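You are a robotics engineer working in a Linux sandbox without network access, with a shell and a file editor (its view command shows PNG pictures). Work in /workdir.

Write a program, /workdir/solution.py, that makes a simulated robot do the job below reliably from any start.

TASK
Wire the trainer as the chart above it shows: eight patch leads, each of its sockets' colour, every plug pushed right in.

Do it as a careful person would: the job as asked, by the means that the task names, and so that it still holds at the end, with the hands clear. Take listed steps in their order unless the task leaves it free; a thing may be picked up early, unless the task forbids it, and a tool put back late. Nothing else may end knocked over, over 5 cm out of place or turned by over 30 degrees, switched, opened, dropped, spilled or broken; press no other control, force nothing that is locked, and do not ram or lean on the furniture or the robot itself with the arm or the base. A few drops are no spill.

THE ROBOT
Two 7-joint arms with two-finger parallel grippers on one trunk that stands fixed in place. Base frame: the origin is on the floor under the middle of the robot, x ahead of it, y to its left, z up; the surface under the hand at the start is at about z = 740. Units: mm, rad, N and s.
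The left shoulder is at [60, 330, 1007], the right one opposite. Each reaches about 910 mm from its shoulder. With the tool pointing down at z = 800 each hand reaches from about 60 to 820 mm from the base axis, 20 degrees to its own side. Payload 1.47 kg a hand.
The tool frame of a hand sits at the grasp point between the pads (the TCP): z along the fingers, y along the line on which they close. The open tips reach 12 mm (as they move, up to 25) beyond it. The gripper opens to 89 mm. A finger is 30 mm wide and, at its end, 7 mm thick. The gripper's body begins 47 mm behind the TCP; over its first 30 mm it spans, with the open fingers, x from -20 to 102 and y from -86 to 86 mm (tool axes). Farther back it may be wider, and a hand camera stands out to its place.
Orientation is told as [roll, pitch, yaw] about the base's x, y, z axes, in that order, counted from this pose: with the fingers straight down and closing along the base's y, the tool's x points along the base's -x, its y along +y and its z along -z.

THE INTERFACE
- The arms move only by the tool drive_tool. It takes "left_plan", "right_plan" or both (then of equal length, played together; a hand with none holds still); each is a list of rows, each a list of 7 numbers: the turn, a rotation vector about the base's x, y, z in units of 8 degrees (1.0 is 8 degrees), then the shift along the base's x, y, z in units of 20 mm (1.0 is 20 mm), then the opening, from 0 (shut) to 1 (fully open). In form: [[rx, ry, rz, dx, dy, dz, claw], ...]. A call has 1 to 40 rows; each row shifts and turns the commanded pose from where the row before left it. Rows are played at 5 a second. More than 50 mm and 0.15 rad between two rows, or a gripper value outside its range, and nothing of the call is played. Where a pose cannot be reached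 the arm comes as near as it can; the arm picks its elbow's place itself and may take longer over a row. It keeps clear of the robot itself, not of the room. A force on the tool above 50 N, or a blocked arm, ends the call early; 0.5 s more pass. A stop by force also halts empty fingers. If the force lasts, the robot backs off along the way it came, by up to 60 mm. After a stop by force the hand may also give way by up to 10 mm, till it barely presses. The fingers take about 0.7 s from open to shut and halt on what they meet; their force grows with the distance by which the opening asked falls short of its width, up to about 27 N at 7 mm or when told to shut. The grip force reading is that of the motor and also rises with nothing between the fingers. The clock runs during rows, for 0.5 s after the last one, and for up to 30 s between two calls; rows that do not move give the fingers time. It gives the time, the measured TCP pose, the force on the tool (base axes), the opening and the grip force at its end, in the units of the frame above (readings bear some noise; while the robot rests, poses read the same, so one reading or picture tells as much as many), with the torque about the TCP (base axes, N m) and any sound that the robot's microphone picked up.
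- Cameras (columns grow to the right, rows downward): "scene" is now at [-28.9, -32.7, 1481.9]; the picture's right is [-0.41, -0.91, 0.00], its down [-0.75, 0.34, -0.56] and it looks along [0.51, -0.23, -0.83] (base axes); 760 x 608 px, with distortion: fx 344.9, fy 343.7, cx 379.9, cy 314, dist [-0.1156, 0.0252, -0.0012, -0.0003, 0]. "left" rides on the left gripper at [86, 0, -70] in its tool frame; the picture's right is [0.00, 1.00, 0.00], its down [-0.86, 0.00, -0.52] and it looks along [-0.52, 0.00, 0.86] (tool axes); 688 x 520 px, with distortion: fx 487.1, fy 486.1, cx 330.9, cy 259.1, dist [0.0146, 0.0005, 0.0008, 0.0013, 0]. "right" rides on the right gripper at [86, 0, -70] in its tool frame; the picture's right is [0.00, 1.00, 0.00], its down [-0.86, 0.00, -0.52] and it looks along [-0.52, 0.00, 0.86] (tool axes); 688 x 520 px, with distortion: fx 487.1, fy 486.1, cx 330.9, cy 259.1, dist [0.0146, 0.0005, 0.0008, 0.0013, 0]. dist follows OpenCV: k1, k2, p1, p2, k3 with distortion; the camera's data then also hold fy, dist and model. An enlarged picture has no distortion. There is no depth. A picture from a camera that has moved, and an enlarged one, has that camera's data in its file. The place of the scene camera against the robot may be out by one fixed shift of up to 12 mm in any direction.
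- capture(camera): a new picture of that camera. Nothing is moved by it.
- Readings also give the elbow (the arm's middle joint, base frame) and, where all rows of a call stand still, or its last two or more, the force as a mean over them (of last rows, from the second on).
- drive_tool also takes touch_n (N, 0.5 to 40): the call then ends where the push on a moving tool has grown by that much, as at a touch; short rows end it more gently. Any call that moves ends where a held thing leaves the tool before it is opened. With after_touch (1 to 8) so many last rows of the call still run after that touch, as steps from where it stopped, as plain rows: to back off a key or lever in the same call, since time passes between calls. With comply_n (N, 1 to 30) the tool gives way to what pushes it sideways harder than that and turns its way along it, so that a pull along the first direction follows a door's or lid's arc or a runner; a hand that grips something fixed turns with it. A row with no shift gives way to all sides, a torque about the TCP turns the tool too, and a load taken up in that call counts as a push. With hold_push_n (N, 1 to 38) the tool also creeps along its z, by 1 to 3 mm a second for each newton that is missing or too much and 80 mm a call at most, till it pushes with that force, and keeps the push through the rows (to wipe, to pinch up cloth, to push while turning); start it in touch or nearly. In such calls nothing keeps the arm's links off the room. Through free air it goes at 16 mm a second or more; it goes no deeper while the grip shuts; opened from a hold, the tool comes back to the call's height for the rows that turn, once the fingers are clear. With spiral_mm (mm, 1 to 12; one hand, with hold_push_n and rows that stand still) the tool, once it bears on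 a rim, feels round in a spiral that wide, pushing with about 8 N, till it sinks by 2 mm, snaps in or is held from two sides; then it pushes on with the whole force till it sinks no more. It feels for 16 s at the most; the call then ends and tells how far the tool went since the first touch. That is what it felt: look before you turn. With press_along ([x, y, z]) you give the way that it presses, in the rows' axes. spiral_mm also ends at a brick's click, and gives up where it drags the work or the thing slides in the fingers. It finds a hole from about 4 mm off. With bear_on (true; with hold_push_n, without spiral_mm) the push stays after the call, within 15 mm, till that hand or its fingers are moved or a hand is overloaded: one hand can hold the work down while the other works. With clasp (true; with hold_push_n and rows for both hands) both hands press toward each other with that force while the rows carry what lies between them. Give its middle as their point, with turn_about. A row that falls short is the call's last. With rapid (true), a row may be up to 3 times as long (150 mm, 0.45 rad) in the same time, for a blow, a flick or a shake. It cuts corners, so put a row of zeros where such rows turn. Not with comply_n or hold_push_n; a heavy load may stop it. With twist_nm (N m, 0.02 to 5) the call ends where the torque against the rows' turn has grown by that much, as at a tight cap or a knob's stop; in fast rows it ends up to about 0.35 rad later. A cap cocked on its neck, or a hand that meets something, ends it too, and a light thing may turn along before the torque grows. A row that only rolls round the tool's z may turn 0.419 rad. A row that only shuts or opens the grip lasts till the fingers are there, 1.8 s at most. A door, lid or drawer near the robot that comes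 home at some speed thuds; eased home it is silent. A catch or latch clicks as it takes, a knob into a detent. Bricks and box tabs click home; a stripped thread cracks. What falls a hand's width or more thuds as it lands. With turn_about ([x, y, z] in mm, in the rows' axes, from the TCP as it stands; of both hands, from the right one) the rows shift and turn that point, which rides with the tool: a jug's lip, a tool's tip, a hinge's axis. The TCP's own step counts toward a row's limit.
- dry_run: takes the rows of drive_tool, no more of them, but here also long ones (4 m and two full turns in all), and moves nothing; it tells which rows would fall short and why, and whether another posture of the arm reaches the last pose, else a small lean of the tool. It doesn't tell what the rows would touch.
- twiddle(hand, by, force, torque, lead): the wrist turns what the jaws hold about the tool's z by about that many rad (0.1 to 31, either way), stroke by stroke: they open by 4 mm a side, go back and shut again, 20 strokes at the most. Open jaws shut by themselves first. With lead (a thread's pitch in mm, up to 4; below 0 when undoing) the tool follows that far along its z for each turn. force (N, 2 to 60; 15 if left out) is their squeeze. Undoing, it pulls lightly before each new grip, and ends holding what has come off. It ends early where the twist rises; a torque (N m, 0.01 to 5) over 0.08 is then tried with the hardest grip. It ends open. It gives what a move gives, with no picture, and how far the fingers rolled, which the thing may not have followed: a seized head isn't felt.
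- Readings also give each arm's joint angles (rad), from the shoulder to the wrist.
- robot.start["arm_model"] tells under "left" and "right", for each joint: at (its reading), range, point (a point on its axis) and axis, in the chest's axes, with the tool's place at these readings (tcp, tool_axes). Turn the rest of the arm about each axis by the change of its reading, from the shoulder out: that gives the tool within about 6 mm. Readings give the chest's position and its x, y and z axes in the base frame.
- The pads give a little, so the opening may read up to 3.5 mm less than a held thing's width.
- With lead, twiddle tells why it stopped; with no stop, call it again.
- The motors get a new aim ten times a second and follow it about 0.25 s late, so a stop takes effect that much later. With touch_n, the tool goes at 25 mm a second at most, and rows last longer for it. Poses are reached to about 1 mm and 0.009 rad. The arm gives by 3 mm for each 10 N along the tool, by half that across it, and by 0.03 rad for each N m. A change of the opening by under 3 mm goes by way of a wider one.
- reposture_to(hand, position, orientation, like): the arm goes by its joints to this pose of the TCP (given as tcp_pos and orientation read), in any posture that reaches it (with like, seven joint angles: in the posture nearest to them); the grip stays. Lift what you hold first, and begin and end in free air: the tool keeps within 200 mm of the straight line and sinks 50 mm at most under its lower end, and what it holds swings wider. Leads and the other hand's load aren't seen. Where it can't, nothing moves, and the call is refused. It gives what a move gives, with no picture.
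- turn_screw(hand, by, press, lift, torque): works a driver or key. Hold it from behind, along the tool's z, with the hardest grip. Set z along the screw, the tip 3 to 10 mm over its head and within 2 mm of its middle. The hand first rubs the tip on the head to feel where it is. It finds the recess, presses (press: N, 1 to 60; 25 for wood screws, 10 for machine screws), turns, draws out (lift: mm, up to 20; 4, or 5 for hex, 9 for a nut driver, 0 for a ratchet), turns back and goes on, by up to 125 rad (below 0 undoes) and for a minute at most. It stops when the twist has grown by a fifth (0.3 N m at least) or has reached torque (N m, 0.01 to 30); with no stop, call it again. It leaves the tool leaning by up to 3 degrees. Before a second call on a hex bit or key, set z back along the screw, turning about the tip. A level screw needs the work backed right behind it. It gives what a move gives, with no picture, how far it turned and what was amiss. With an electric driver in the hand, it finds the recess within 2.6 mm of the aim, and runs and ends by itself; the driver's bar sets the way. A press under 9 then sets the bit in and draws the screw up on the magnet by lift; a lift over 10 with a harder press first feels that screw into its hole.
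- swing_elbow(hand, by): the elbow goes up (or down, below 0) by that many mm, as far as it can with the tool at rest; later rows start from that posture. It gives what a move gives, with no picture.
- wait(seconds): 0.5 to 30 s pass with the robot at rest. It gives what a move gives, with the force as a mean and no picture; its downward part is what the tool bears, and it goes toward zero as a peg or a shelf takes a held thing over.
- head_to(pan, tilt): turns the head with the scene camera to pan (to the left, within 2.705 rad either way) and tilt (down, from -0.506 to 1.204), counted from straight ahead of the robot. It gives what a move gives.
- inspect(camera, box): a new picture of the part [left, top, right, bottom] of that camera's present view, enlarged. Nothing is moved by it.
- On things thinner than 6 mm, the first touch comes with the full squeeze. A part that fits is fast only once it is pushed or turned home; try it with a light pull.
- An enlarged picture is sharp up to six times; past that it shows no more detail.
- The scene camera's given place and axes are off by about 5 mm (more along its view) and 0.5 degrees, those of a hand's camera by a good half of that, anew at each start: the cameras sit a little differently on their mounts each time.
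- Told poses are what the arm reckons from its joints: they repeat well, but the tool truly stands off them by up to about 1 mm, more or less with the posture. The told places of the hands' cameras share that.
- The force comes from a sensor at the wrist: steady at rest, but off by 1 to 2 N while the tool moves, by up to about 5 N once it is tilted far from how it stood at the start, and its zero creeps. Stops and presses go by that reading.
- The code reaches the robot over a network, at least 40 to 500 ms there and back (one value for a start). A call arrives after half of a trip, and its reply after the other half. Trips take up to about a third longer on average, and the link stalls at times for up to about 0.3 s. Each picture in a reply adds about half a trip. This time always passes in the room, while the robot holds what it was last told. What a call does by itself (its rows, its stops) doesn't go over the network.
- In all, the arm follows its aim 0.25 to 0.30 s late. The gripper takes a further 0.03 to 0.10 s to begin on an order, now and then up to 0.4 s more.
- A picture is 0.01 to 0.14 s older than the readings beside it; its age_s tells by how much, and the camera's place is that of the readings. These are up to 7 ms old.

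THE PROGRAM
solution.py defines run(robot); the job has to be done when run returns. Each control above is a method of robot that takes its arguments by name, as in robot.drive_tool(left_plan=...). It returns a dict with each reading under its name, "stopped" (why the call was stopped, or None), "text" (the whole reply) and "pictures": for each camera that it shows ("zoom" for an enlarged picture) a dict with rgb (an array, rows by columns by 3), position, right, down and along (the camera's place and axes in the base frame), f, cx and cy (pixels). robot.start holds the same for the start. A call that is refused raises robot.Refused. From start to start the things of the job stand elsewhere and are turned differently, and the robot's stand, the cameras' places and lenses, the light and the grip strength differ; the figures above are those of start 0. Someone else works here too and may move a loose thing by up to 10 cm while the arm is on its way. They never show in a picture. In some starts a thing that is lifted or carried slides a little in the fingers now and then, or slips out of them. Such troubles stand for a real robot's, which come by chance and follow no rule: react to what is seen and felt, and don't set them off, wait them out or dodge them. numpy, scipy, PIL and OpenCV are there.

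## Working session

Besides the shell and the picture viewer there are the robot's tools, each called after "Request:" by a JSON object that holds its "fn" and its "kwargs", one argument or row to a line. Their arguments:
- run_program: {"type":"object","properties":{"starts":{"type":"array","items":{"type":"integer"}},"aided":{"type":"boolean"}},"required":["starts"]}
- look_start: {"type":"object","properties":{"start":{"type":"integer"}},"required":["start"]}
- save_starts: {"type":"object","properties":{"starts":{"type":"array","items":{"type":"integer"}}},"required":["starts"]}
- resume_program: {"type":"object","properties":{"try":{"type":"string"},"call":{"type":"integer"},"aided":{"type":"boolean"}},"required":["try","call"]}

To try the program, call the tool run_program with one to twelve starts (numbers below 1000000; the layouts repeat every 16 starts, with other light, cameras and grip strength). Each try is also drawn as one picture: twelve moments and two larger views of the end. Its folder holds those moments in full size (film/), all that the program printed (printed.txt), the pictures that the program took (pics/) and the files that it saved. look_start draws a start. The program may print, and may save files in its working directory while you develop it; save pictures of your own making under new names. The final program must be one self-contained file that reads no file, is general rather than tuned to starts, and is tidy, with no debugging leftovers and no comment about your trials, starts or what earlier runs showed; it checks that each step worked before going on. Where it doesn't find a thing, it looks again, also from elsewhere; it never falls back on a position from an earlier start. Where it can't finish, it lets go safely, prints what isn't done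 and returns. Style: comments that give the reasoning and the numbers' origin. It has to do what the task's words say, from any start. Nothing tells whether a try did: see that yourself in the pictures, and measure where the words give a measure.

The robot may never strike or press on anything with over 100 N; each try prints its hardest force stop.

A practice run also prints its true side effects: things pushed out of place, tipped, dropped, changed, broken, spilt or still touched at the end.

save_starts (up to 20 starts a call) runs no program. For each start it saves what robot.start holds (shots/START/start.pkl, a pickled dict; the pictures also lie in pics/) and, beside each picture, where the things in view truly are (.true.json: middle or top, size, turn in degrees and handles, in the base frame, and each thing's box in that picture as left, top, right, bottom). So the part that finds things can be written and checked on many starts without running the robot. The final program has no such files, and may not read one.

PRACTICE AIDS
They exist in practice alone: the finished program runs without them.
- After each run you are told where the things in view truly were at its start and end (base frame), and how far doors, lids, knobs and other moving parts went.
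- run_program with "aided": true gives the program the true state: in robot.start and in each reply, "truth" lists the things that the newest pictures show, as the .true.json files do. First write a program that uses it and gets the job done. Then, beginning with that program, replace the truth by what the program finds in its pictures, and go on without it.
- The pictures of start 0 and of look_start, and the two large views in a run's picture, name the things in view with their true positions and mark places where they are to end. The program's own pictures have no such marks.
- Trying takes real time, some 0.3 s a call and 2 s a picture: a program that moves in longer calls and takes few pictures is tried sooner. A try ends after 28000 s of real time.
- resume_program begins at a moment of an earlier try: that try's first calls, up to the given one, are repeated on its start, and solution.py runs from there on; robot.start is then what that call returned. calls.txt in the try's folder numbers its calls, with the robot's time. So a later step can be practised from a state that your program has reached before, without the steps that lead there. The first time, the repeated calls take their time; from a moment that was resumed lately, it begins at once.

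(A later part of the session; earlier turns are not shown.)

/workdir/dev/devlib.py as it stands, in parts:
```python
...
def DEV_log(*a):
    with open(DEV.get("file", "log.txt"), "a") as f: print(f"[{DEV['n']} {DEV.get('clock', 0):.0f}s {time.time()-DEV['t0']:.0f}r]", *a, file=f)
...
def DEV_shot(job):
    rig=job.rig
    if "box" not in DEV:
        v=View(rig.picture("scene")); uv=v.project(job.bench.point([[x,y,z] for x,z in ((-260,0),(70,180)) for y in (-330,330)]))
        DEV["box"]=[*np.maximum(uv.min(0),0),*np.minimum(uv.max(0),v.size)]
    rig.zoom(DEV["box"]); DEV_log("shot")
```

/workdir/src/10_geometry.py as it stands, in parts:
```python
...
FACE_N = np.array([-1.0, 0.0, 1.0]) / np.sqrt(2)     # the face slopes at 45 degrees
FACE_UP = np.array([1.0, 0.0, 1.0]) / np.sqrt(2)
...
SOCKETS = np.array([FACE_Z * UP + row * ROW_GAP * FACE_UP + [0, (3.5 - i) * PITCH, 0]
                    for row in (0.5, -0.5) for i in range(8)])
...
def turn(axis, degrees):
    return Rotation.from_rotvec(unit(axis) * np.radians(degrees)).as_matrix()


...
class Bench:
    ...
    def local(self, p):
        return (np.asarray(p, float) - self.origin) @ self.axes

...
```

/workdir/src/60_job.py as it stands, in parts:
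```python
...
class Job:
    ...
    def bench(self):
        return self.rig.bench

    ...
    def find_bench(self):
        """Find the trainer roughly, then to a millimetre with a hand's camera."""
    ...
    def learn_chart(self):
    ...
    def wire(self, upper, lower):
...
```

```bash
cd /workdir && cat src/50_rig.py src/55_plans.py dev/devlib.py build.sh dev/off.py
```

```text
class Rig:
    """The robot's controls, in terms of poses (position, axes) and postures."""

    def __init__(self, robot):
        self.robot, self.now = robot, dict(robot.start)
        self.arms = {h: Arm(robot.start, h) for h in HANDS}
        self.claw = {h: float(np.clip(self.width(h) / FULL_OPEN, 0, 1)) for h in HANDS}
        self.bench = None
        self.loops = []         # middles of the plugged leads' cords, which free travel keeps off
        self.rng = np.random.default_rng(2)
        self.mounts = {}
        for hand in HANDS:
            picture = self.picture(hand)
            self.mounts[hand] = Mount(picture, self.pose(hand))
            self.mounts[hand].learn(picture, self.width(hand))

    def call(self, name, **args):
        reply = getattr(self.robot, name)(**args)
        self.now.update(reply)
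        DEV_call(self, name, args, reply)  # DEV
        return reply

    def pose(self, hand):
        return (np.array(self.now[hand + "_tcp_pos"], float),
                Rotation.from_euler("xyz", self.now[hand + "_orientation"]).as_matrix() @ TOOL_DOWN)

    def joints(self, hand):
        return np.array(self.now[hand + "_joint angles"], float)

    def width(self, hand):
        return self.now[hand + "_grip_width"]

    def force(self, hand):
        return np.array(self.now[hand + "_ft_force"], float)

    def picture(self, camera):
        return self.call("capture", camera=camera)["pictures"][camera]

    def look(self, hand):
        picture, mount = self.picture(hand), self.mounts[hand]
        if not mount.known and self.width(hand) > FULL_OPEN - 3:
            mount.learn(picture, self.width(hand))
        return mount.view(picture, self.pose(hand), self.width(hand))

    def zoom(self, box):
        return View(self.call("inspect", camera="scene", box=[int(b) for b in box])["pictures"]["zoom"])

    def drive(self, hand, poses, speed=150.0, opening=None, rest=0, **options):
        """Move the tool along straight lines through the poses, at about `speed` mm/s.
        Returns False if the move was stopped."""
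        if opening is not None:
            self.claw[hand] = float(np.clip(opening / FULL_OPEN, 0, 1))
        rows, at = [], self.pose(hand)
        for goal in poses:
            for pose in line_of_poses(at, goal, min(speed / 5, 45), min(speed / 1100 + 0.02, 0.14)):
                spin = Rotation.from_matrix(pose[1] @ at[1].T).as_rotvec(degrees=True)
                rows.append([*(spin / 8).tolist(), *((pose[0] - at[0]) / 20).tolist(), self.claw[hand]])
                at = pose
        rows += [[0.0] * 6 + [self.claw[hand]]] * rest
        for k in range(0, len(rows), 40):
            if self.call("drive_tool", **{hand + "_plan": rows[k:k + 40]}, **options)["stopped"]:
                return False
        return True

    def grip(self, hand, opening):
        self.drive(hand, [], opening=opening, rest=1)

    def reposture(self, hand, q):
        position, axes = self.arms[hand].pose(q)
        try:
            reply = self.call("reposture_to", hand=hand, position=position.tolist(), like=list(map(float, q)),
                              orientation=Rotation.from_matrix(axes @ TOOL_DOWN).as_euler("xyz").tolist())
        except self.robot.Refused as refusal:
            DEV_log("refused", refusal)  # DEV
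            return False
        return not reply["stopped"]

    def gaps(self, hand, Q, loops=False):
        """Clearance of the links and of the hand, with the other arm where it stands."""
        centres, radii = self.arms[OTHER[hand]].bulk(self.joints(OTHER[hand]))
        if loops and self.loops:
            centres, radii = np.vstack([centres] + self.loops), np.r_[radii, [60.0] * len(self.loops)]
        return self.arms[hand].clearance(Q, self.bench, (centres, radii))

    def posture_cost(self, hand, Q, hand_gap):
        links, tool = self.gaps(hand, Q)
        cost = self.arms[hand].strain(Q) + np.clip(40 - links, 0, None) / 15
        return np.where((links > 8) & (tool > hand_gap), cost, np.inf)

    def chains(self, hand, poses, hand_gap=4.0, seeds=None, keep=14):
        """Ways to carry the tool along straight lines through the poses, as postures at each
        (ways x poses x 7), and their costs. They are sought from the first pose on."""
        arm = self.arms[hand]
        Q = arm.postures(poses[0], self.joints(hand)) if seeds is None else np.array(seeds)
        none = np.zeros((0, len(poses), 7)), np.zeros(0)
        if not len(Q):
            return none
        cost = self.posture_cost(hand, Q, hand_gap) if seeds is None else np.zeros(len(Q))
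        chosen = []
        for k in np.argsort(cost):
            if np.isfinite(cost[k]) and all(np.abs(Q[k] - Q[j]).max() > 0.3 for j in chosen):
                chosen.append(k)
        ways, cost = Q[chosen[:keep], None], cost[chosen[:keep]]
        for a, b in zip(poses, poses[1:]):
            if not len(ways):
                return none
            steps, good = arm.follow(ways[:, -1], line_of_poses(a, b, 35, 0.2))
            along = self.posture_cost(hand, steps.reshape(-1, 7), hand_gap).reshape(steps.shape[:2])
            cost = np.maximum(cost, along.max(0))
            good &= np.isfinite(cost)
            ways, cost = np.concatenate([ways, steps[-1][:, None]], 1)[good], cost[good]
        return ways, cost

    def effort(self, hand, Q):
        """A cost for the way from the present posture: the big joints count most."""
        return np.linalg.norm((Q - self.joints(hand)) * [1, 1, 0.8, 0.8, 0.5, 0.5, 0.35], axis=-1)

    def route(self, hand, goal, allowed=None):
        """Postures to pass on the way to `goal`, each reached by turning all joints evenly.
        allowed(positions, axes) may rule out poses of the tool. None if no way is found."""
        arm, start = self.arms[hand], self.joints(hand)
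        links, tool = self.gaps(hand, np.array([start, goal]), True)
        need_links, need_tool = min(15, links.min() - 3), min(35, tool.min() - 3)

        def clear(A, B):
            n = int(np.abs(B - A).max() / 0.12) + 3
            Q = (A + (B - A) * np.linspace(0, 1, n)[:, None, None]).reshape(-1, 7)
            links, tool = self.gaps(hand, Q, True)
            ok = (links > need_links) & (tool > need_tool)
            if allowed:
                ok &= allowed(*arm.chain(Q)[:2])
            return ok.reshape(n, -1).all(0)

        if clear(start[None], goal[None])[0]:
            return [goal]
        for spread in (0.2, 0.35, 0.6, 0.6, 1.0, 1.0):
            # Postures strewn about the straight way; one, or two in turn, are tried as a detour.
            share = self.rng.uniform(0.1, 0.9, (400, 1))
            via = np.clip(start + (goal - start) * share + self.rng.normal(size=(400, 7)) * spread,
                          arm.limits[:, 0] + 0.15, arm.limits[:, 1] - 0.15)
            via = via[clear(via, via)]
            via = via[np.argsort(np.linalg.norm(via - start, axis=1) + np.linalg.norm(via - goal, axis=1))[:60]]
            if not len(via):
                continue
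            first, last = clear(start[None], via), clear(via, goal[None])
            if (first & last).any():
                return [via[(first & last).argmax()], goal]
            pairs = np.array([(a, b) for a in via[first][:10] for b in via[last][:10]])
            if len(pairs):
                linked = clear(pairs[:, 0], pairs[:, 1])
                if linked.any():
                    return [*pairs[linked.argmax()], goal]
        return None

    def travel(self, hand, goals, costs, allowed=None):
        """Go through free air to the best of these postures that has a way to it.
        Returns its index, or None."""
        for k in np.argsort(costs + 0.7 * self.effort(hand, goals))[:4]:
            stops = self.route(hand, goals[k], allowed)
            if stops is not None and all(self.leg(hand, q) for q in stops):
                return k
        return None

    def leg(self, hand, q, splits=2):
        """reposture_to strays from an even turn of the joints where that takes the tool 200 mm
        off the straight line or 50 mm under it, so such a leg is halved."""
        start = self.joints(hand)
        if np.abs(q - start).max() < 0.02:
            return True
        path = self.arms[hand].chain(np.linspace(start, q, 11))[0]
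        stray = np.linalg.norm(path - np.linspace(path[0], path[-1], 11), axis=1).max()
        if stray < 170 and path[:, 2].min() > path[[0, -1], 2].min() - 40 and self.reposture(hand, q):
            return np.abs(self.joints(hand) - q).max() < 0.6
        return splits > 0 and self.leg(hand, (self.joints(hand) + q) / 2, splits - 1) and self.leg(hand, q, splits - 1)

    def reach(self, hand, options):
        """Travel to the best of [(pose, cost)] in free air."""
        goals, costs = np.zeros((0, 7)), np.zeros(0)
        for pose, extra in sorted(options, key=lambda o: o[1]):
            if len(goals) and (costs + 0.7 * self.effort(hand, goals)).min() < extra + 0.7:
                break
            ways, cost = self.chains(hand, [pose], 30, keep=5)
            if len(ways):
                clear = np.minimum(*self.gaps(hand, ways[:, 0], True)) > 8
                goals, costs = np.vstack([goals, ways[clear, 0]]), np.r_[costs, cost[clear] + extra]
        return self.travel(hand, goals, costs) is not None

    def look_at(self, hand, target, distance, tilts=(15, 30, 45), swing=20):
        """A picture of a point from above, tilted toward the wall by one of `tilts`, or None."""
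        mount, options = self.mounts[hand], []
        for tilt, turned in itertools.product(tilts, (0, -swing, swing, -2 * swing, 2 * swing)):
            way = turn(UP, turned) @ self.bench.way([1, 0, 0])
            along = np.sin(np.radians(tilt)) * way - np.cos(np.radians(tilt)) * UP
            right = np.cross(UP, way)
            axes = np.column_stack([right, np.cross(along, right), along]) @ mount.axes.T
            options.append(((target - along * distance - axes @ mount.eye, axes),
                            abs(tilt - tilts[0]) / 20 + abs(turned) / 25))
        return self.look(hand) if self.reach(hand, options) else None


# The fingers meet a plug at 60 degrees: steeper, the gripper would touch the trainer's face when
# the plug is in; flatter, the camera would touch the bench when it is picked up.
SLANT = 60.0
GRIP_BEHIND = 19.0      # the fingertip's middle behind the plug's face: 6 mm spare at the socket
OPEN, RELEASE = 26.0, 17.0      # openings that fit between a lead's plugs, and between sockets
CROWDED = 30.0          # square mm of other leads under the fingers: about a third of a crossing cord
HANG = 287.0            # from a held plug's tail down to the other pin's tip, with the cord hanging


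def grasp_pose(plug, bench, slant=SLANT, twist=0.0):
    """The tool's pose round a lying plug, with the lowest corner of its pads on the bench."""
    axes = turn(UP, twist) @ hold_frame(plug.pin * [1, 1, 0], UP, slant)
    tip = plug.at(GRIP_BEHIND)
    tip[2] = bench.origin[2] + PAD_CORNER[0] * abs(axes[2, 0])
    return tip - PAD_CORNER[2] * axes[:, 2], axes


def hover_pose(grasp):
    """From here the camera sees the plug ahead of the fingertips."""
    return grasp[0] + 16 * UP - 80 * grasp[1][:, 2], grasp[1]


def shifted(pose, shift):
    return pose[0] + shift, pose[1]


def as_held(plug, pose):
    """A plug in the axes of the tool."""
    return Plug(plug.colour, (plug.face - pose[0]) @ pose[1], plug.pin @ pose[1])


def usual_hold(colour):
    plug = Plug(colour, BODY_R * UP, [1, 0, 0])
    return as_held(plug, grasp_pose(plug, Bench(np.zeros(3), 0)))


def slant_of(held):
    return np.degrees(np.arctan2(-held.pin[0], held.pin[2]))


def pin_pose(held, tip, pin, back):
    """The tool's pose that puts the held plug's pin tip at a point, pointing along `pin`."""
    axes = hold_frame(pin, back, slant_of(held))
    return tip - axes @ held.at(-PIN_LEN), axes


class WayIn:
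    """How a hand comes to a socket: it leans over the face toward `back`, which is
    `azimuth` degrees from up the slope toward the left."""

    def __init__(self, bench, hand, socket, azimuth):
        self.hand, self.socket, self.azimuth = hand, socket, azimuth
        self.hole, self.out = bench.point(SOCKETS[socket]), bench.way(FACE_N)
        self.back = bench.way(turn(FACE_N, -azimuth) @ FACE_UP)
        self.aside = np.cross(self.out, self.back)

    def pose(self, held, out, back=0.0, aside=0.0):
        """The tool's pose with the pin's tip so many mm from the socket's mouth."""
        return pin_pose(held, self.hole + out * self.out + back * self.back + aside * self.aside,
                        -self.out, self.back)

    def standoff(self, held):
        """Here the camera sees the socket past the plug, and bare face behind the plug."""
        return self.pose(held, 25, 42, 0 if self.socket < 8 else -14 * np.sign(self.azimuth))

    def way_out(self, pose):
        """Back along the fingers to where the plug can be seen, then clear of the cords."""
        seen = shifted(pose, -55 * pose[1][:, 2])
        return [seen, shifted(seen, 35 * self.back + 35 * self.out + 45 * UP)]

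    def room(self, bench, plugged):
        """How far the opening fingers stay from the plugs in other sockets."""
        if not plugged:
            return np.inf
        heights = np.arange(0, PLUG_LEN + 1, 3.0)
        position, axes = self.pose(usual_hold(None), -PIN_LEN)
        x, y, z = ((bench.point(SOCKETS[list(plugged), None] + heights[:, None] * FACE_N) - position) @ axes).T
        # Half the gripper's width along the tool, from pictures: pad, finger, its joint, knuckles.
        half = RELEASE / 2 + np.interp(z, [-47, -30, -20, -16, 7, 9], [42, 20, 20, 13.5, 13.5, 7])
        gaps = np.array([np.abs(x) - np.where(z > -47, 15, 20), np.abs(y) - half, z - PAD_CORNER[2]])
        radius = np.interp(heights, [BODY_LEN, PLUG_LEN], [BODY_R, TAIL_R])[:, None]
        return (np.linalg.norm(np.maximum(gaps, 0), axis=0) - radius).min()


class Litter:
    """What the newest pictures showed lying on the bench: a map for each colour, and the plugs."""

    CELL = 2.0

    def __init__(self):
        self.corner = np.array([BENCH_FRONT - 30, -660.0])
        x, y = np.meshgrid(np.arange(self.corner[0], BENCH_BACK, self.CELL),
                           np.arange(self.corner[1], -self.corner[1], self.CELL), indexing="ij")
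        self.cells = np.stack([x, y, np.full_like(x, 3.0)], -1)
        self.maps = {colour: np.zeros(x.shape, bool) for colour in COLOURS}
        self.plugs = []

    def note(self, view, bench, plugged):
        """Take in a picture. Returns the plugs that it shows."""
        free = 1 - hidden_mask(view, bench, plugged)
        free[[0, -1]] = free[:, [0, -1]] = 0
        plane = bench.point(self.cells)
        seen = (view.sample(free, plane) > 0) & (np.linalg.norm(plane - view.eye, axis=2) < 700)
        for colour, chance in view.colours().items():
            self.maps[colour][seen] = view.sample(chance, plane)[seen] > 0.25
        found = lying_plugs(view, bench, plugged)
        for plug in found:
            plug.crowding = crowding(view, bench, plug)
        self.plugs = found + [p for p in self.plugs
                              if not seen[self.index(bench, p.at(np.array([-5, 20, 45])))].all()
                              and all(np.linalg.norm(p.at(15) - q.at(15)) > 12 for q in found)]
        return found

    def index(self, bench, points):
        k = np.rint((bench.local(points)[..., :2] - self.corner) / self.CELL).astype(int)
        return tuple(np.moveaxis(np.clip(k, 0, np.array(self.cells.shape[:2]) - 1), -1, 0))

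    def joined(self, bench, plug):
        """The cells, and the other plugs, that its colour runs on to from a plug."""
        # Grown by a cell or two, a cord is still in one piece where another one crosses it.
        parts = ndimage.label(ndimage.binary_dilation(self.maps[plug.colour], iterations=2))[0]
        mine = np.isin(parts, parts[self.index(bench, plug.at(np.arange(5, 40, 5)))]) & (parts > 0)
        return mine, [p for p in self.plugs if p.colour == plug.colour and mine[self.index(bench, p.at(15))]
                      and np.linalg.norm(p.at(15) - plug.at(15)) > 12]

    def remove_lead(self, bench, plug):
        cells, others = self.joined(bench, plug)
        if len(others) < 2:
            self.maps[plug.colour] &= ~cells
        gone = sorted(others, key=lambda p: np.linalg.norm(p.face - plug.face))[:1]
        self.plugs = [p for p in self.plugs if p not in gone and np.linalg.norm(p.at(15) - plug.at(15)) > 12]

    def room(self, colours=COLOURS):
        """For each cell, the distance to the nearest lead."""
        return cv2.distanceTransform(1 - np.any([self.maps[c] for c in colours], axis=0).astype(np.uint8),
                                     cv2.DIST_L2, 3).clip(0, 500) * self.CELL


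def crowding(view, bench, plug):
    """About how many square mm of other leads lie on a plug or where the fingers come down."""
    own = cv2.dilate(hull_mask(view, [plug.rims()]), np.ones((3, 3), np.uint8),
                     iterations=int(np.ceil(1.5 * view.K[0, 0] / np.linalg.norm(plug.face - view.eye))))
    other = np.max([chance * (1 - own) if colour == plug.colour else chance
                    for colour, chance in view.colours().items()], axis=0)
    behind, aside = np.arange(6.0, 39), np.arange(-21.0, 22)
    points = plug.at(behind)[:, None] + aside[:, None] * np.cross(UP, plug.pin) - 3 * UP
    # Ahead of their lowest corners the fingers slope up over a cord that lies flat.
    return float(view.sample(other, points).sum(1) @ np.where(behind > 24, 1.0, 0.4))


import time, pickle
np.set_printoptions(precision=2, suppress=True, linewidth=170)
DEV = {"t": time.time(), "t0": time.time(), "n": 0, "verbose": True}
def DEV_log(*a):
    with open(DEV.get("file", "log.txt"), "a") as f: print(f"[{DEV['n']} {DEV.get('clock', 0):.0f}s {time.time()-DEV['t0']:.0f}r]", *a, file=f)
def DEV_call(rig, name, args, reply):
    DEV["n"] += 1; t = time.time(); c = rig.now.get("clock", 0)
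    if reply.get("pictures"):
        keep = {k: v for k, v in rig.now.items() if k not in ("pictures", "arm_model", "text")}
        keep["pictures"] = {k: {**p, "rgb": cv2.imencode(".jpg", p["rgb"][..., ::-1], [1, 97, cv2.IMWRITE_JPEG_SAMPLING_FACTOR, cv2.IMWRITE_JPEG_SAMPLING_FACTOR_444])[1]} for k, p in reply["pictures"].items()}
        keep["mounts"] = {h: (m.eye, m.axes) for h, m in getattr(rig, "mounts", {}).items()}
        b = getattr(rig, "bench", None); keep["bench"] = b and (b.origin, b.yaw)
        pickle.dump(keep, open(f"c{DEV['n']:04d}.pkl", "wb"))
    if DEV["verbose"] or reply.get("stopped"):
        h = args.get("hand") or ("left" if "left_plan" in args else "right" if "right_plan" in args else None)
        if h: DEV_log("   ", name, h, f"{c-DEV.get('clock',0):.1f}s {t-DEV['t']:.1f}r", rig.pose(h)[0], "F", rig.force(h), "w", rig.width(h), "q", rig.joints(h), (reply.get("stopped") or "")[:300])
    DEV["t"] = t; DEV["clock"] = c
def DEV_shot(job):
    rig=job.rig
    if "box" not in DEV:
        v=View(rig.picture("scene")); uv=v.project(job.bench.point([[x,y,z] for x,z in ((-260,0),(70,180)) for y in (-330,330)]))
        DEV["box"]=[*np.maximum(uv.min(0),0),*np.minimum(uv.max(0),v.size)]
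    rig.zoom(DEV["box"]); DEV_log("shot")
#!/bin/bash
# build.sh [extra files]: dev build with logging
cd /workdir; cat src/*.py dev/devlib.py "$@" > solution.py
import glob,sys,os
for _f in sorted(glob.glob('/workdir/src/*.py')): exec(compile(open(_f).read(),_f,'exec'))
exec(open('/workdir/dev/devlib.py').read())
def load(run,n,st="*"):
    s=pickle.load(open(glob.glob(f'/workdir/runs/{run:03d}_start{st}/c{n:04d}.pkl')[0],'rb')); (cam,p),=s['pictures'].items(); p['rgb']=cv2.imdecode(p['rgb'],1)[...,::-1].copy(); v=View(p); pose=None
    if cam in HANDS:
        pose=(np.array(s[cam+'_tcp_pos']),Rotation.from_euler('xyz',s[cam+'_orientation']).as_matrix()@TOOL_DOWN)
        if cam in s['mounts']: m=Mount(p,pose); m.eye,m.axes=s['mounts'][cam]; v=m.view(p,pose,s[cam+'_grip_width'])
    return v,pose,(Bench(*s['bench']) if s['bench'] else None),s
def start(s): return pickle.load(open(f'/workdir/shots/{s}/start.pkl','rb'))
DEV['file']='/dev/stdout'

cols=[{'r':'red','b':'blue','y':'yellow','g':'green'}[k] for k in 'rbyyygggbryygygg']
def draw(v,plugs,mask=None,k=1):
    im=v.rgb[...,::-1].copy()
    if mask is not None: im[mask>0]=im[mask>0]//2
    im=cv2.resize(im,None,fx=k,fy=k,interpolation=cv2.INTER_CUBIC)
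    P=lambda p:((v.project(p)+0.5)*k-0.5)
    for p in plugs:
        cv2.polylines(im,[(cv2.convexHull(P(p.rims()).astype(np.float32))*16).astype(np.int32)],True,(255,0,255),1,cv2.LINE_AA,4)
        a,b=P(p.at(np.array([0,-16.]))).astype(int); cv2.line(im,tuple(a),tuple(b),(255,255,0),1); cv2.putText(im,'%.2f'%p.outline,tuple(b),0,0.4,(0,0,0),1)
    return im
```

```bash
cd /workdir && cat src/60_job.py
```

```text
class Setback(Exception):
    """A step didn't work. The job then gets clear, looks again and goes on from what it finds."""


class Job:
    def __init__(self, robot):
        self.rig = Rig(robot)
        self.litter = Litter()
        self.colours = self.pairs = None
        self.plugged = set()        # sockets that have their plug
        self.busy = set(HANDS)      # hands that aren't parked
        self.laid = {}              # lower socket: where its lead's free plug is expected
        self.aims = {}              # (hand, row): where that hand saw the sockets, against the bench frame

    @property
    def bench(self):
        return self.rig.bench

    # ---- finding the trainer and reading the chart ----

    def wide_views(self):
        """Pictures in which to seek the trainer, from more and more places."""
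        rig = self.rig
        view = View(rig.robot.start["pictures"]["scene"])
        middle = [*view.size * 0.25, *view.size * 0.75]
        yield view
        yield rig.zoom(middle)
        for hand in HANDS:
            yield rig.look(hand)
        for hand in HANDS:
            # The hands start high over the bench, and may be what hides it.
            rig.drive(hand, [shifted(rig.pose(hand), [-30, 130 * SIDE[hand], 20])])
            yield rig.look(hand)
        yield rig.zoom(middle)
        for tilt in (0.9, 0.6):
            for pan in (0.0, 0.45, -0.45, 0.9, -0.9):
                rig.call("head_to", pan=pan, tilt=tilt)
                yield rig.zoom(middle)

    def find_bench(self):
        """Find the trainer roughly, then to a millimetre with a hand's camera."""
        rig = self.rig
        rough = next((b for b in (find_trainer(v, BENCH_Z) for v in self.wide_views()) if b), None)
        if rough is None:
            raise Setback("the trainer isn't in sight")
        rig.bench = Bench([*rough.origin[:2], BENCH_Z], rough.yaw)
        first = HANDS[int(rough.origin[1] < 0)]
        for hand, distance, aside in ((first, 420, 30), (OTHER[first], 420, 30), (first, 470, 70), (OTHER[first], 470, 70)):
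            self.begin(hand)
            view = rig.look_at(hand, self.bench.point([-60, aside * SIDE[hand], 50]), distance, (30, 15, 45), 40)
            bench = view and find_trainer(view, BENCH_Z)
            if bench:
                self.colours = [old or new for old, new in zip(self.colours or [None] * 16, socket_colours(view, bench))]
                rig.bench = refit_bench(bench, [(view, ring_pixels(view, bench, self.colours))])
                self.litter.note(view, self.bench, ())
                DEV_log("bench", self.bench.origin, np.degrees(self.bench.yaw), self.colours)  # DEV
                return
        raise Setback("no hand's camera could make out the sockets")

    def scene_view(self, corners):
        """An enlarged picture of these bench-frame points, with the head turned to them."""
        rig, corners = self.rig, self.bench.point(corners)
        way = corners.mean(0) - View(rig.robot.start["pictures"]["scene"]).eye
        rig.call("head_to", pan=float(np.arctan2(way[1], way[0])),
                 tilt=float(min(1.2, np.arctan2(-way[2], np.hypot(*way[:2])))))
        view = View(rig.picture("scene"))
        uv = view.project(corners)
        return rig.zoom([*np.maximum(uv.min(0) - 8, 0), *np.minimum(uv.max(0) + 8, view.size)])

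    def learn_chart(self):
        rig = self.rig
        for hand in HANDS:
            self.park(hand)
        corners = [(x, y, z) for x, z in ((BOX_FRONT, 20), (BENCH_BACK, 440)) for y in (-CHART_SIDE, CHART_SIDE)]
        for hand in (None,) + HANDS:
            if hand is None:
                view = self.scene_view(corners)
                # The scene camera's place is too uncertain to go by the bench frame of the hands.
                bench = find_trainer(view, BENCH_Z) or self.bench
            else:
                self.begin(hand)
                view = rig.look_at(hand, self.bench.point(CHART_FOOT + 90 * CHART_UP), 500, (60, 50, 70))
                bench = self.bench
            if view:
                self.colours = [old or new for old, new in zip(self.colours, socket_colours(view, bench))]
                self.pairs = read_chart(view, bench, self.colours)
                if self.pairs:
                    return
        raise Setback("the chart can't be read")

    # ---- taking turns ----

    def park(self, hand):
        """Put a hand high up at its own side, out of the other one's way and out of the picture."""
        if hand in self.busy and self.rig.reach(hand, [
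                ((self.bench.point([x, y * SIDE[hand], 350]), TOOL_DOWN), (560 - y) / 80 + abs(x + 150) / 150)
                for x in (-60, -150, -260) for y in (560, 490, 420)]):
            self.busy.discard(hand)

    def begin(self, hand):
        self.park(OTHER[hand])
        self.busy.add(hand)

    def go(self, hand, poses, speed=150.0, **options):
        """Drive through the poses, and make sure that the tool got there."""
        rig = self.rig
        if not rig.drive(hand, poses, speed, **options):
            raise Setback("the %s hand was stopped: %s" % (hand, rig.now["stopped"]))
        position, axes = rig.pose(hand)
        if np.linalg.norm(position - poses[-1][0]) > 6 or angle_between(axes, poses[-1][1]) > 0.06:
            raise Setback("the %s hand fell short of its pose" % hand)

    def holding(self, hand):
        """A plug's 13 mm read as about 12 between the pads."""
        return self.rig.claw[hand] == 0 and self.rig.width(hand) > 9

    # ---- leads on the bench ----

    def survey(self, hand, spot, distance=440, **options):
        view = self.rig.look_at(hand, self.bench.point([*spot, 0]), distance, **options)
        found = self.litter.note(view, self.bench, self.plugged) if view else []
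        DEV_log("survey", spot, [(p.colour, self.bench.local(p.face)[:2].round(), round(p.outline, 2), round(p.crowding)) for p in found])  # DEV
        return found

    def ways_to_take(self, hand, plug, onward, **style):
        """Postures (over the plug, round it, then at the poses onward(grasp)) and their costs."""
        grasp = grasp_pose(plug, self.bench, **style)
        return self.rig.chains(hand, [hover_pose(grasp), grasp, *onward(grasp)], 2.0)

    def take(self, hand, plug, ways, costs, crowd_limit=np.inf, **style):
        """Pick up a lying plug, after a last look from just over it. Returns it as it lay."""
        rig = self.rig
        opening = OPEN + 0.6 * abs(style.get("twist", 0))
        if abs(rig.width(hand) - opening) > 3:
            rig.grip(hand, opening)
        if rig.travel(hand, ways[:, 0], costs) is None:
            raise Setback("no way to the %s plug" % plug.colour)
        view = rig.look(hand)
        near = [p for p in lying_plugs(view, self.bench, self.plugged, [plug.colour])
                if np.linalg.norm(p.at(15) - plug.at(15)) < 18 and p.pin @ plug.pin > 0.9]
        if not near:
            raise Setback("the %s plug isn't where it was" % plug.colour)
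        DEV_log("close look", near[0].face - plug.face, near[0].outline, "crowding", crowding(view, self.bench, near[0]))  # DEV
        plug = max(near, key=lambda p: p.outline)
        if crowding(view, self.bench, plug) > crowd_limit:
            raise Setback("another lead lies against the %s plug" % plug.colour)
        grasp = grasp_pose(plug, self.bench, **style)
        # The last 16 mm, a little more than a plug's height, are felt for.
        self.go(hand, [shifted(grasp, 16 * UP)], 110)
        touched = not rig.drive(hand, [shifted(grasp, -5 * UP)], 15, touch_n=2.0)
        height = rig.pose(hand)[0][2] - grasp[0][2]
        DEV_log("touch", touched, rig.pose(hand)[0] - grasp[0])  # DEV
        if height > 5.5:
            raise Setback("the fingers came down on something")
        rig.grip(hand, 0)
        if not self.holding(hand) or rig.width(hand) > 14.5:
            rig.grip(hand, opening)
            raise Setback("the fingers didn't close on the %s plug alone" % plug.colour)
        return plug

    def put_down(self, hand, grasp):
        """Lower the held plug from 30 mm over this pose, let it go and back off."""
        rig = self.rig
        rig.drive(hand, [shifted(grasp, -3 * UP)], 20, touch_n=2.0)
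        rig.grip(hand, OPEN)
        self.go(hand, [shifted(rig.pose(hand), 16 * UP), hover_pose(grasp)], 120)

    def move_plug(self, hand, plug, spots):
        """Take a plug by any grip that reaches it, and lay it at the best of the spots (bench frame),
        turned so that the usual grip can take it. False if there is no way."""
        rig, room = self.rig, self.litter.room()
        places = []
        for x, y, extra in spots:
            for swing in (0, -20, 20, -45, 45, -90, 90, 150, -150):
                place = Plug(plug.colour, self.bench.point([x, y, BODY_R]), turn(UP, swing) @ plug.pin)
                clear = room[self.litter.index(self.bench, place.at(np.arange(-10, 50, 10)))].min()
                inward = -self.bench.way([0, SIDE[hand], 0]) @ place.pin
                places.append((extra + abs(swing) / 60 + max(0, 30 - clear) / 5 + 2 * (1 - inward), swing, place))
        places.sort(key=lambda p: p[0])
        usable = (p for p in places[:60] if len(self.ways_to_take(hand, p[2], lambda g: [shifted(g, 150 * UP)])[1]))
        styles = sorted(((abs(s - 75) / 30 + abs(t) / 12 + (s > 90), s, t) for s in (60, 75, 90, 105, 120) for t in (0, -15, 15, -30, 30)))
        for _, swing, place in itertools.islice(usable, 3):
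            for _, slant, twist in styles:
                # Closing fingers turn the plug square to themselves, so the twist isn't put down with it.
                target = grasp_pose(place, self.bench, slant)

                def onward(grasp):
                    return [shifted(grasp, 50 * UP), shifted(target, 50 * UP), shifted(target, 16 * UP)]

                ways, costs = self.ways_to_take(hand, plug, onward, slant=slant, twist=twist)
                if len(ways) and costs.min() < 7:
                    DEV_log("move plug", plug.colour, self.bench.local(place.face), swing, slant, twist, costs.min())  # DEV
                    self.take(hand, plug, ways, costs, slant=slant, twist=twist)
                    self.go(hand, onward(rig.pose(hand)), 120)
                    self.put_down(hand, target)
                    return True
        return False

    def spots_near(self, hand, plug, least=0):
        """Places beside the trainer for a plug, at least so far from where it lies; the nearest cost least."""
        here = self.bench.local(plug.face)
        spots = [(x, y * SIDE[hand]) for x in range(-190, 60, 30) for y in range(130, 400, 30) if x < -125 or y > 230]
        return [(x, y, np.hypot(x - here[0], y - here[1]) / 80) for x, y in spots
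                if np.hypot(x - here[0], y - here[1]) >= least]

    def lift_poses(self, grasp, inward):
        """Straight up till the lead hangs free; toward the robot by `inward` if the reach is short."""
        return [shifted(grasp, 60 * UP), shifted(grasp, (HANG + 45) * UP + self.bench.way([-inward, 0, 0]))]

    def take_lead(self, hand, colour, then):
        """Find a lead of a colour and lift it by one plug. `then` are postures wanted afterwards."""
        side = SIDE[hand]
        for spot in ((-40, 290 * side), (60, 330 * side), (-150, 330 * side), (-130, 0), (-60, 520 * side), (-110, -230 * side)):
            found = [p for p in self.survey(hand, spot) if p.colour == colour and p.outline > 0.62
                     and not self.belongs_to_plugged(p)]
            if not found:
                continue

            def trouble(plug):
                # A lead whose plugs are both free lies on top. Those near the sockets go first,
                # as that clears the strip where free plugs are laid.
                mates = sorted(self.litter.joined(self.bench, plug)[1], key=lambda p: np.linalg.norm(p.face - plug.face))
                x, y = self.bench.local(plug.face)[:2]
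                return (min(plug.crowding, 100) / 10 + sum(min(p.crowding, 60) / 25 for p in mates[:1])
                        + 6 * (1 - plug.outline) + abs(y) / 200 + max(0, x + 100) / 100)

            options = []
            for plug in sorted(found, key=trouble):
                if plug.crowding > CROWDED or options and trouble(plug) > min(o[0] for o in options):
                    continue
                for inward in (0, 70, 140):
                    ways, costs = self.ways_to_take(hand, plug, lambda g: self.lift_poses(g, inward))
                    if len(ways) and costs.min() < 6:
                        options.append((trouble(plug) + costs.min() / 2, plug, inward, ways, costs))
                        break
            if not options:
                self.bring_out(hand, sorted(found, key=trouble))
                raise Setback("a lead had to be moved first")
            _, plug, inward, ways, costs = min(options, key=lambda o: o[0])
            costs = costs + 0.5 * np.linalg.norm(ways[:, None, -1] - then, axis=2).min(1)
            plug = self.take(hand, plug, ways, costs, 1.5 * CROWDED)
            self.litter.remove_lead(self.bench, plug)
            self.go(hand, self.lift_poses(self.rig.pose(hand), inward), 170)
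            return
        raise Setback("no %s lead is in sight" % colour)

    def belongs_to_plugged(self, plug):
        return any(np.linalg.norm(plug.face - free.face) < 30 for lower, free in self.laid.items()
                   if free.colour == plug.colour and lower in self.plugged)

    def bring_out(self, hand, plugs):
        """None of these plugs can be taken by the usual grip: move one, or the lead that lies on it."""
        for plug in plugs:
            if plug.crowding <= CROWDED and self.move_plug(hand, plug, self.spots_near(hand, plug, 40)):
                return
        near = self.litter.index(self.bench, np.array([
            p.at(np.arange(10, 40, 3))[:, None] + np.arange(-20, 21, 3)[:, None] * np.cross(UP, p.pin) for p in plugs]))
        for other in sorted(self.litter.plugs, key=lambda p: p.crowding):
            if other.crowding <= CROWDED and other not in plugs and self.litter.joined(self.bench, other)[0][near].any() \
                    and self.move_plug(hand, other, self.spots_near(hand, other, 170)):
                return
        for plug in plugs:
            if self.move_plug(hand, plug, self.spots_near(hand, plug, 80)):
                return

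    # ---- sockets ----

    def way_in(self, socket, hand):
        """The best way for a hand into a socket, between the plugs already there, or None."""
        held, liked = usual_hold(None), (35 if socket < 8 else 80)
        options = []
        for azimuth in (90, 80, 70, 55, 47, 40, 33, 25, 15, 0, -20, -38, -75):
            way = WayIn(self.bench, hand, socket, azimuth * SIDE[hand])
            room = way.room(self.bench, self.plugged - {socket})
            if room > (2.5 if socket < 8 else -1):
                options.append((abs(azimuth - liked) / 20 + max(0, 8 - room) / 4, way))
        best = (np.inf, None)
        for cost, way in sorted(options, key=lambda o: o[0]):
            if cost < best[0]:
                seated = way.pose(held, -PIN_LEN)
                costs = self.rig.chains(hand, [way.standoff(held), seated, *way.way_out(seated)], 2.0)[1]
                best = min(best, (cost + costs.min(initial=np.inf), way), key=lambda o: o[0])
        DEV_log("way in", socket, hand, best[0], best[1] and best[1].azimuth)  # DEV
        return best[1] if best[0] < 9 else None

    def choose_way(self, socket, first):
        for hand in (first, OTHER[first]):
            self.begin(hand)
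            way = self.way_in(socket, hand)
            if way:
                return way
        raise Setback("neither hand can get at socket %d" % socket)

    def plan_laying(self, way, colour):
        """Where to lay the lead's free plug on the way to the lower socket: on bare bench in front
        of the trainer, and along it, so that the hand will have room behind it. Returns the plug as
        it is to lie, the tool's poses from its touching down on, and postures and costs for the first."""
        bench, held, side = self.bench, usual_hold(colour), np.sign(way.azimuth)
        room, same = self.litter.room(), self.litter.room([colour])
        end = bench.local(way.standoff(held)[0])[1] - 24 * side
        loops = bench.local(np.array(self.rig.loops).reshape(-1, 3))
        options = []
        for x, toward, lean, far in itertools.product((-150, -170, -190), (1, -1), (0, 15), (40, 70, 100)):
            pin = turn(UP, toward * lean) @ [0, toward, 0]
            tail = np.array([x, end + toward * far, BODY_R])
            plug = Plug(colour, bench.point(tail + PLUG_LEN * pin), bench.way(pin))
            cells = self.litter.index(bench, plug.at(np.arange(-40, 60, 10)))
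            hand_room = np.linalg.norm(tail + np.outer([0, -50, -100], pin)[:, None] + 60 * UP - loops, axis=2).min(initial=200)
            options.append((max(0, 45 - room[cells].min()) / 8 + max(0, 70 - same[cells].min()) / 25
                            + max(0, 110 - hand_room) / 25 + (100 - far) / 50 + abs(x + 165) / 40
                            + max(0, BENCH_FRONT + 55 - (tail + 58 * pin)[0]) / 15 + 0.7 * (toward != side), tail, pin, plug))
        best = None
        for cost, tail, pin, plug in sorted(options, key=lambda o: o[0])[:24]:
            if best and cost > best[0]:
                break
            picking = self.ways_to_take(way.hand, plug, lambda g: [])[1]
            if not len(picking):
                continue
            # The cord arcs out of the held plug and hangs 45 mm beyond its tail. The free pin lands
            # 30 mm past its place and is drawn back, which lays the plug in line with the cord.
            poses = [way.standoff(held)] + [
                pin_pose(held, bench.point(spot * [1, 1, 0] + [45, 0, height] - (PIN_LEN + PLUG_LEN) * FACE_N),
                         -way.out, way.back)
                for spot, height in ((tail - 70 * pin, HANG - 128), (tail + 88 * pin, HANG), (tail + 88 * pin, HANG + 30))]
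            ways, costs = self.rig.chains(way.hand, poses, 2.0)
            if len(ways) and (best is None or cost + (costs.min() + picking.min()) / 2 < best[0]):
                best = (cost + (costs.min() + picking.min()) / 2, plug, poses[::-1], ways[:, -1], costs)
        if best is None:
            raise Setback("no place to lay the lead")
        DEV_log("lay", best[0], bench.local(best[1].face), best[1].pin)  # DEV
        return best[1:]

    def hangs_free(self, positions, axes):
        """Whether a lead that hangs from the tool at these poses is over the bench and clear of the trainer."""
        held = usual_hold(None)
        x, y, z = self.bench.local(positions + axes @ held.at(PLUG_LEN) - 45 * (axes @ held.pin) * [1, 1, 0]).T
        return (z > HANG - 10) & ((x < BOX_FRONT - 30) | (np.abs(y) > BOX_SIDE + 15)) & (x > BENCH_FRONT - 40)

    def lay_and_insert(self, way, colour, laying):
        """With the lead hanging from the hand: lay its free plug down and put the held one in."""
        plug, poses, postures, costs = laying
        if self.rig.travel(way.hand, postures, costs, self.hangs_free) is None and (
                not self.holding(way.hand) or self.rig.travel(way.hand, postures, costs) is None):
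            raise Setback("the lead couldn't be carried to the trainer")
        self.go(way.hand, poses[1:], 110)
        self.laid[way.socket] = plug
        self.insert(way, colour)

    def see_held(self, view, hand, colour):
        """How the plug sits in the fingers (tool axes); it may have lain tilted, or have slid."""
        position, axes = self.rig.pose(hand)
        usual = usual_hold(colour)
        across = np.cross([0, 1, 0], usual.pin)

        def place(v):
            pin = turn([0, 1, 0], v[2]) @ usual.pin
            face = usual.at(25 - v[0]) + v[1] * across + [0, v[3], 0] + 25 * pin
            return Plug(colour, position + axes @ face, axes @ pin)

        x, plug = fit_plug(view, place, np.zeros(4), [1.0, 2.0, 6.0, 0.5])
        DEV_log("held", x, plug.outline)  # DEV
        return usual

    def insert(self, way, colour):
        """From the standoff: find the socket, put the held plug right in and let go."""
        rig, hand = self.rig, way.hand
        if not self.holding(hand):
            raise Setback("the %s plug slipped out of the fingers" % colour)
        view = rig.look(hand)
        held = self.see_held(view, hand, colour)
        near = [s for s in range(16) if s not in self.plugged and np.linalg.norm(SOCKETS[s] - SOCKETS[way.socket]) < 130]
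        rings = {s: find_ring(view, self.bench, s, self.colours[s]) for s in near}
        offsets = [(p - SOCKETS[s], 4 if s == way.socket else 1) for s, p in rings.items() if p is not None]
        if offsets:
            self.aims[hand, way.socket // 8] = np.average([o for o, _ in offsets], 0, [w for _, w in offsets])
        way.hole = self.bench.point(SOCKETS[way.socket] + self.aims.get((hand, way.socket // 8), 0))
        DEV_log("rings", {s: (p - SOCKETS[s]).round(1) for s, p in rings.items() if p is not None})  # DEV

        def depth():
            position, axes = rig.pose(hand)
            return (way.hole - position - axes @ held.at(-PIN_LEN)) @ way.out

        # A pin that misses stops dead at the face; one that is in slides on with 2 to 3 N.
        # Misses are mostly along the hand's lean, where the plug's place is known least well.
        for back, aside in ((0, 0), (2.2, 0), (-2.2, 0), (1, 2), (1, -2), (-1, 2), (-1, -2), (4.4, 0), (-4.4, 0),
                            (3.3, 2), (3.3, -2), (-3.3, 2), (-3.3, -2)):
            self.go(hand, [way.pose(held, 6, back, aside)], 60)
            stopped = not rig.drive(hand, [way.pose(held, -7, back, aside)], 9, touch_n=6.0)
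            DEV_log("probe", back, aside, stopped, "depth %.1f" % depth(), rig.force(hand))  # DEV
            if not self.holding(hand):
                raise Setback("the %s plug slipped out of the fingers" % colour)
            if depth() > 4.5:
                break
            rig.drive(hand, [shifted(rig.pose(hand), (depth() + 4) * way.out)], 40)
        else:
            self.go(hand, [way.standoff(held)], 60)
            raise Setback("the pin didn't find socket %d" % way.socket)
        # The last 5 mm take about 10 N; at 20 N more the plug's body is on the face.
        stopped = not rig.drive(hand, [way.pose(held, -PIN_LEN - 9, back, aside)], 8, touch_n=20.0)
        DEV_log("push", stopped, "depth %.1f" % depth(), rig.force(hand))  # DEV
        rig.grip(hand, RELEASE)
        self.plugged.add(way.socket)
        seen, clear = way.way_out(rig.pose(hand))
        self.go(hand, [seen], 90)
        self.standing_out(rig.look(hand), way.socket, way.hole)
        self.go(hand, [clear], 130, opening=OPEN)

    def standing_out(self, view, socket, hole):
        """How far a plug's body stands off its socket, and how much of its outline was seen."""
        out, up, left = self.bench.way([FACE_N, FACE_UP, [0, 1, 0]])

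        def place(v):
            return Plug(self.colours[socket], hole + v[0] * out, -out + v[1] * up + v[2] * left)

        x, plug = fit_plug(view, place, np.zeros(3), [8.0, 0.015, 0.015])
        DEV_log("standing out", socket, x, plug.outline)  # DEV
        return x[0], plug.outline

    # ---- one lead ----

    def plug_lower(self, lower):
        colour = self.colours[lower]
        way = self.choose_way(lower, HANDS[int(SOCKETS[lower, 1] < 0)])
        then = self.rig.chains(way.hand, [way.pose(usual_hold(colour), 120)])[0][:, 0]
        self.take_lead(way.hand, colour, then)
        self.lay_and_insert(way, colour, self.plan_laying(way, colour))

    def free_plug(self, hand, lower):
        """The loose end of the lead that is in a lower socket."""
        expected, before = self.laid[lower], list(self.litter.plugs)
        tail = self.bench.point(SOCKETS[lower] + PLUG_LEN * FACE_N)
        middle = self.bench.local(tail + 2 * expected.face)[:2] / 1
        middle = (self.bench.local(tail)[:2] + 2 * self.bench.local(expected.face)[:2]) / 3
        for spot, distance, tilts in ((middle, 340, (10, 25)), (middle, 430, (30, 15))):
            found = [p for p in self.survey(hand, spot, distance, tilts=tilts)
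                     if p.colour == expected.colour and np.linalg.norm(p.at(PLUG_LEN) - tail) < CORD_LEN + 10
                     and all(np.linalg.norm(p.face - q.face) > 12 for q in before if q.colour == p.colour)]
            if found:
                return min(found, key=lambda p: np.linalg.norm(p.face - expected.face) + 100 * (1 - p.outline))
        raise Setback("the lead's free plug isn't in sight")

    def carry_poses(self, grasp, way, held):
        """From the bench over the cords and the upper plugs to an upper socket's standoff."""
        bench, standoff = self.bench, way.standoff(held)
        start = bench.local(grasp[0] + grasp[1] @ held.at(-PIN_LEN))
        goal = bench.local(standoff[0] + standoff[1] @ held.at(-PIN_LEN))
        half = line_of_poses(grasp, standoff, np.inf, angle_between(grasp[1], standoff[1]) / 1.99)[0][1]
        return [shifted(grasp, 40 * UP),
                (bench.point([min(start[0] + 40, -120), (start[1] + goal[1]) / 2, 175]) - half @ held.at(-PIN_LEN), half),
                (bench.point([0, goal[1], 192]) - standoff[1] @ held.at(-PIN_LEN), standoff[1]), standoff]

    def plug_upper(self, upper, lower):
        colour = self.colours[upper]
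        held = usual_hold(colour)
        way = self.choose_way(upper, next(iter(self.busy), HANDS[int(SOCKETS[lower, 1] < 0)]))
        hand = way.hand
        plug = self.free_plug(hand, lower)
        DEV_log("free plug", self.bench.local(plug.face), plug.pin, "planned", self.bench.local(self.laid[lower].face), self.laid[lower].pin)  # DEV
        self.laid[lower] = plug
        self.litter.plugs.remove(plug)
        seated = way.pose(held, -PIN_LEN)
        ways, costs = self.ways_to_take(hand, plug, lambda g: [*self.carry_poses(g, way, held), seated, *way.way_out(seated)])
        if not len(ways):
            raise Setback("no way from the free plug to its socket")
        self.take(hand, plug, ways, costs)
        self.go(hand, self.carry_poses(self.rig.pose(hand), way, held), 130)
        self.insert(way, colour)
        del self.laid[lower]
        self.rig.loops.append(self.bench.point((SOCKETS[upper] + SOCKETS[lower]) / 2 + [-85, 0, 25]))

    def get_clear(self, hand):
        rig = self.rig
        if self.holding(hand):
            raise RuntimeError("holding")
        pose = rig.pose(hand)
        if self.bench.local(pose[0])[2] < 200:
            rig.drive(hand, [shifted(pose, -50 * pose[1][:, 2] + 10 * UP), shifted(pose, -60 * pose[1][:, 2] + 60 * UP)], 80)

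    def wire(self, upper, lower):
        for _ in range(5):
            try:
                if lower not in self.plugged:
                    self.plug_lower(lower)
                self.plug_upper(upper, lower)
                return
            except Setback as setback:
                DEV_log("SETBACK", setback)  # DEV
                for hand in self.busy:
                    self.get_clear(hand)

    def run(self):
        self.find_bench()
        self.learn_chart()
        for hand in HANDS[:1]:
            self.begin(hand)
            self.survey(hand, (-80, 230 * SIDE[hand]))
        # Each hand fills its half of the lower row from the middle outward, so that it always
        # comes in over empty sockets.
        for upper, lower in sorted(self.pairs, key=lambda p: (SOCKETS[p[1], 1] > 0, abs(SOCKETS[p[1], 1]))):
            DEV_log("=== lead", upper, lower)  # DEV
            self.wire(upper, lower)
            DEV_shot(self)  # DEV
        for hand in HANDS:
            self.park(hand)


def run(robot):
    Job(robot).run()
```

```bash
cd /workdir && python - <<'E'
import re
p='src/55_plans.py'; s=open(p).read()
s=s.replace("turn(FACE_N, -azimuth) @ FACE_UP","turn(FACE_N, azimuth) @ FACE_UP").replace("else -14 * np.sign(self.azimuth)","else 14 * np.sign(self.azimuth)")
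open(p,'w').write(s)
p='src/60_job.py'; s=open(p).read()
s=s.replace("        middle = self.bench.local(tail + 2 * expected.face)[:2] / 1\n","")
open(p,'w').write(s)
E
cat > dev/e7.py <<'E'
def run(robot):
    job=Job(robot)
    job.find_bench(); job.learn_chart()
    for upper, lower in sorted(job.pairs, key=lambda p: (SOCKETS[p[1], 1] > 0, abs(SOCKETS[p[1], 1])))[:2]:
        DEV_log("=== lead", upper, lower)
        try: job.wire(upper, lower)
        except RuntimeError as e: DEV_log("ERR",e); DEV_shot(job); return
        DEV_shot(job)
E
./build.sh dev/e7.py; python -c "import solution"; ls runs | tail -3
```

```text
009_start15
009_start8
009_start9
```

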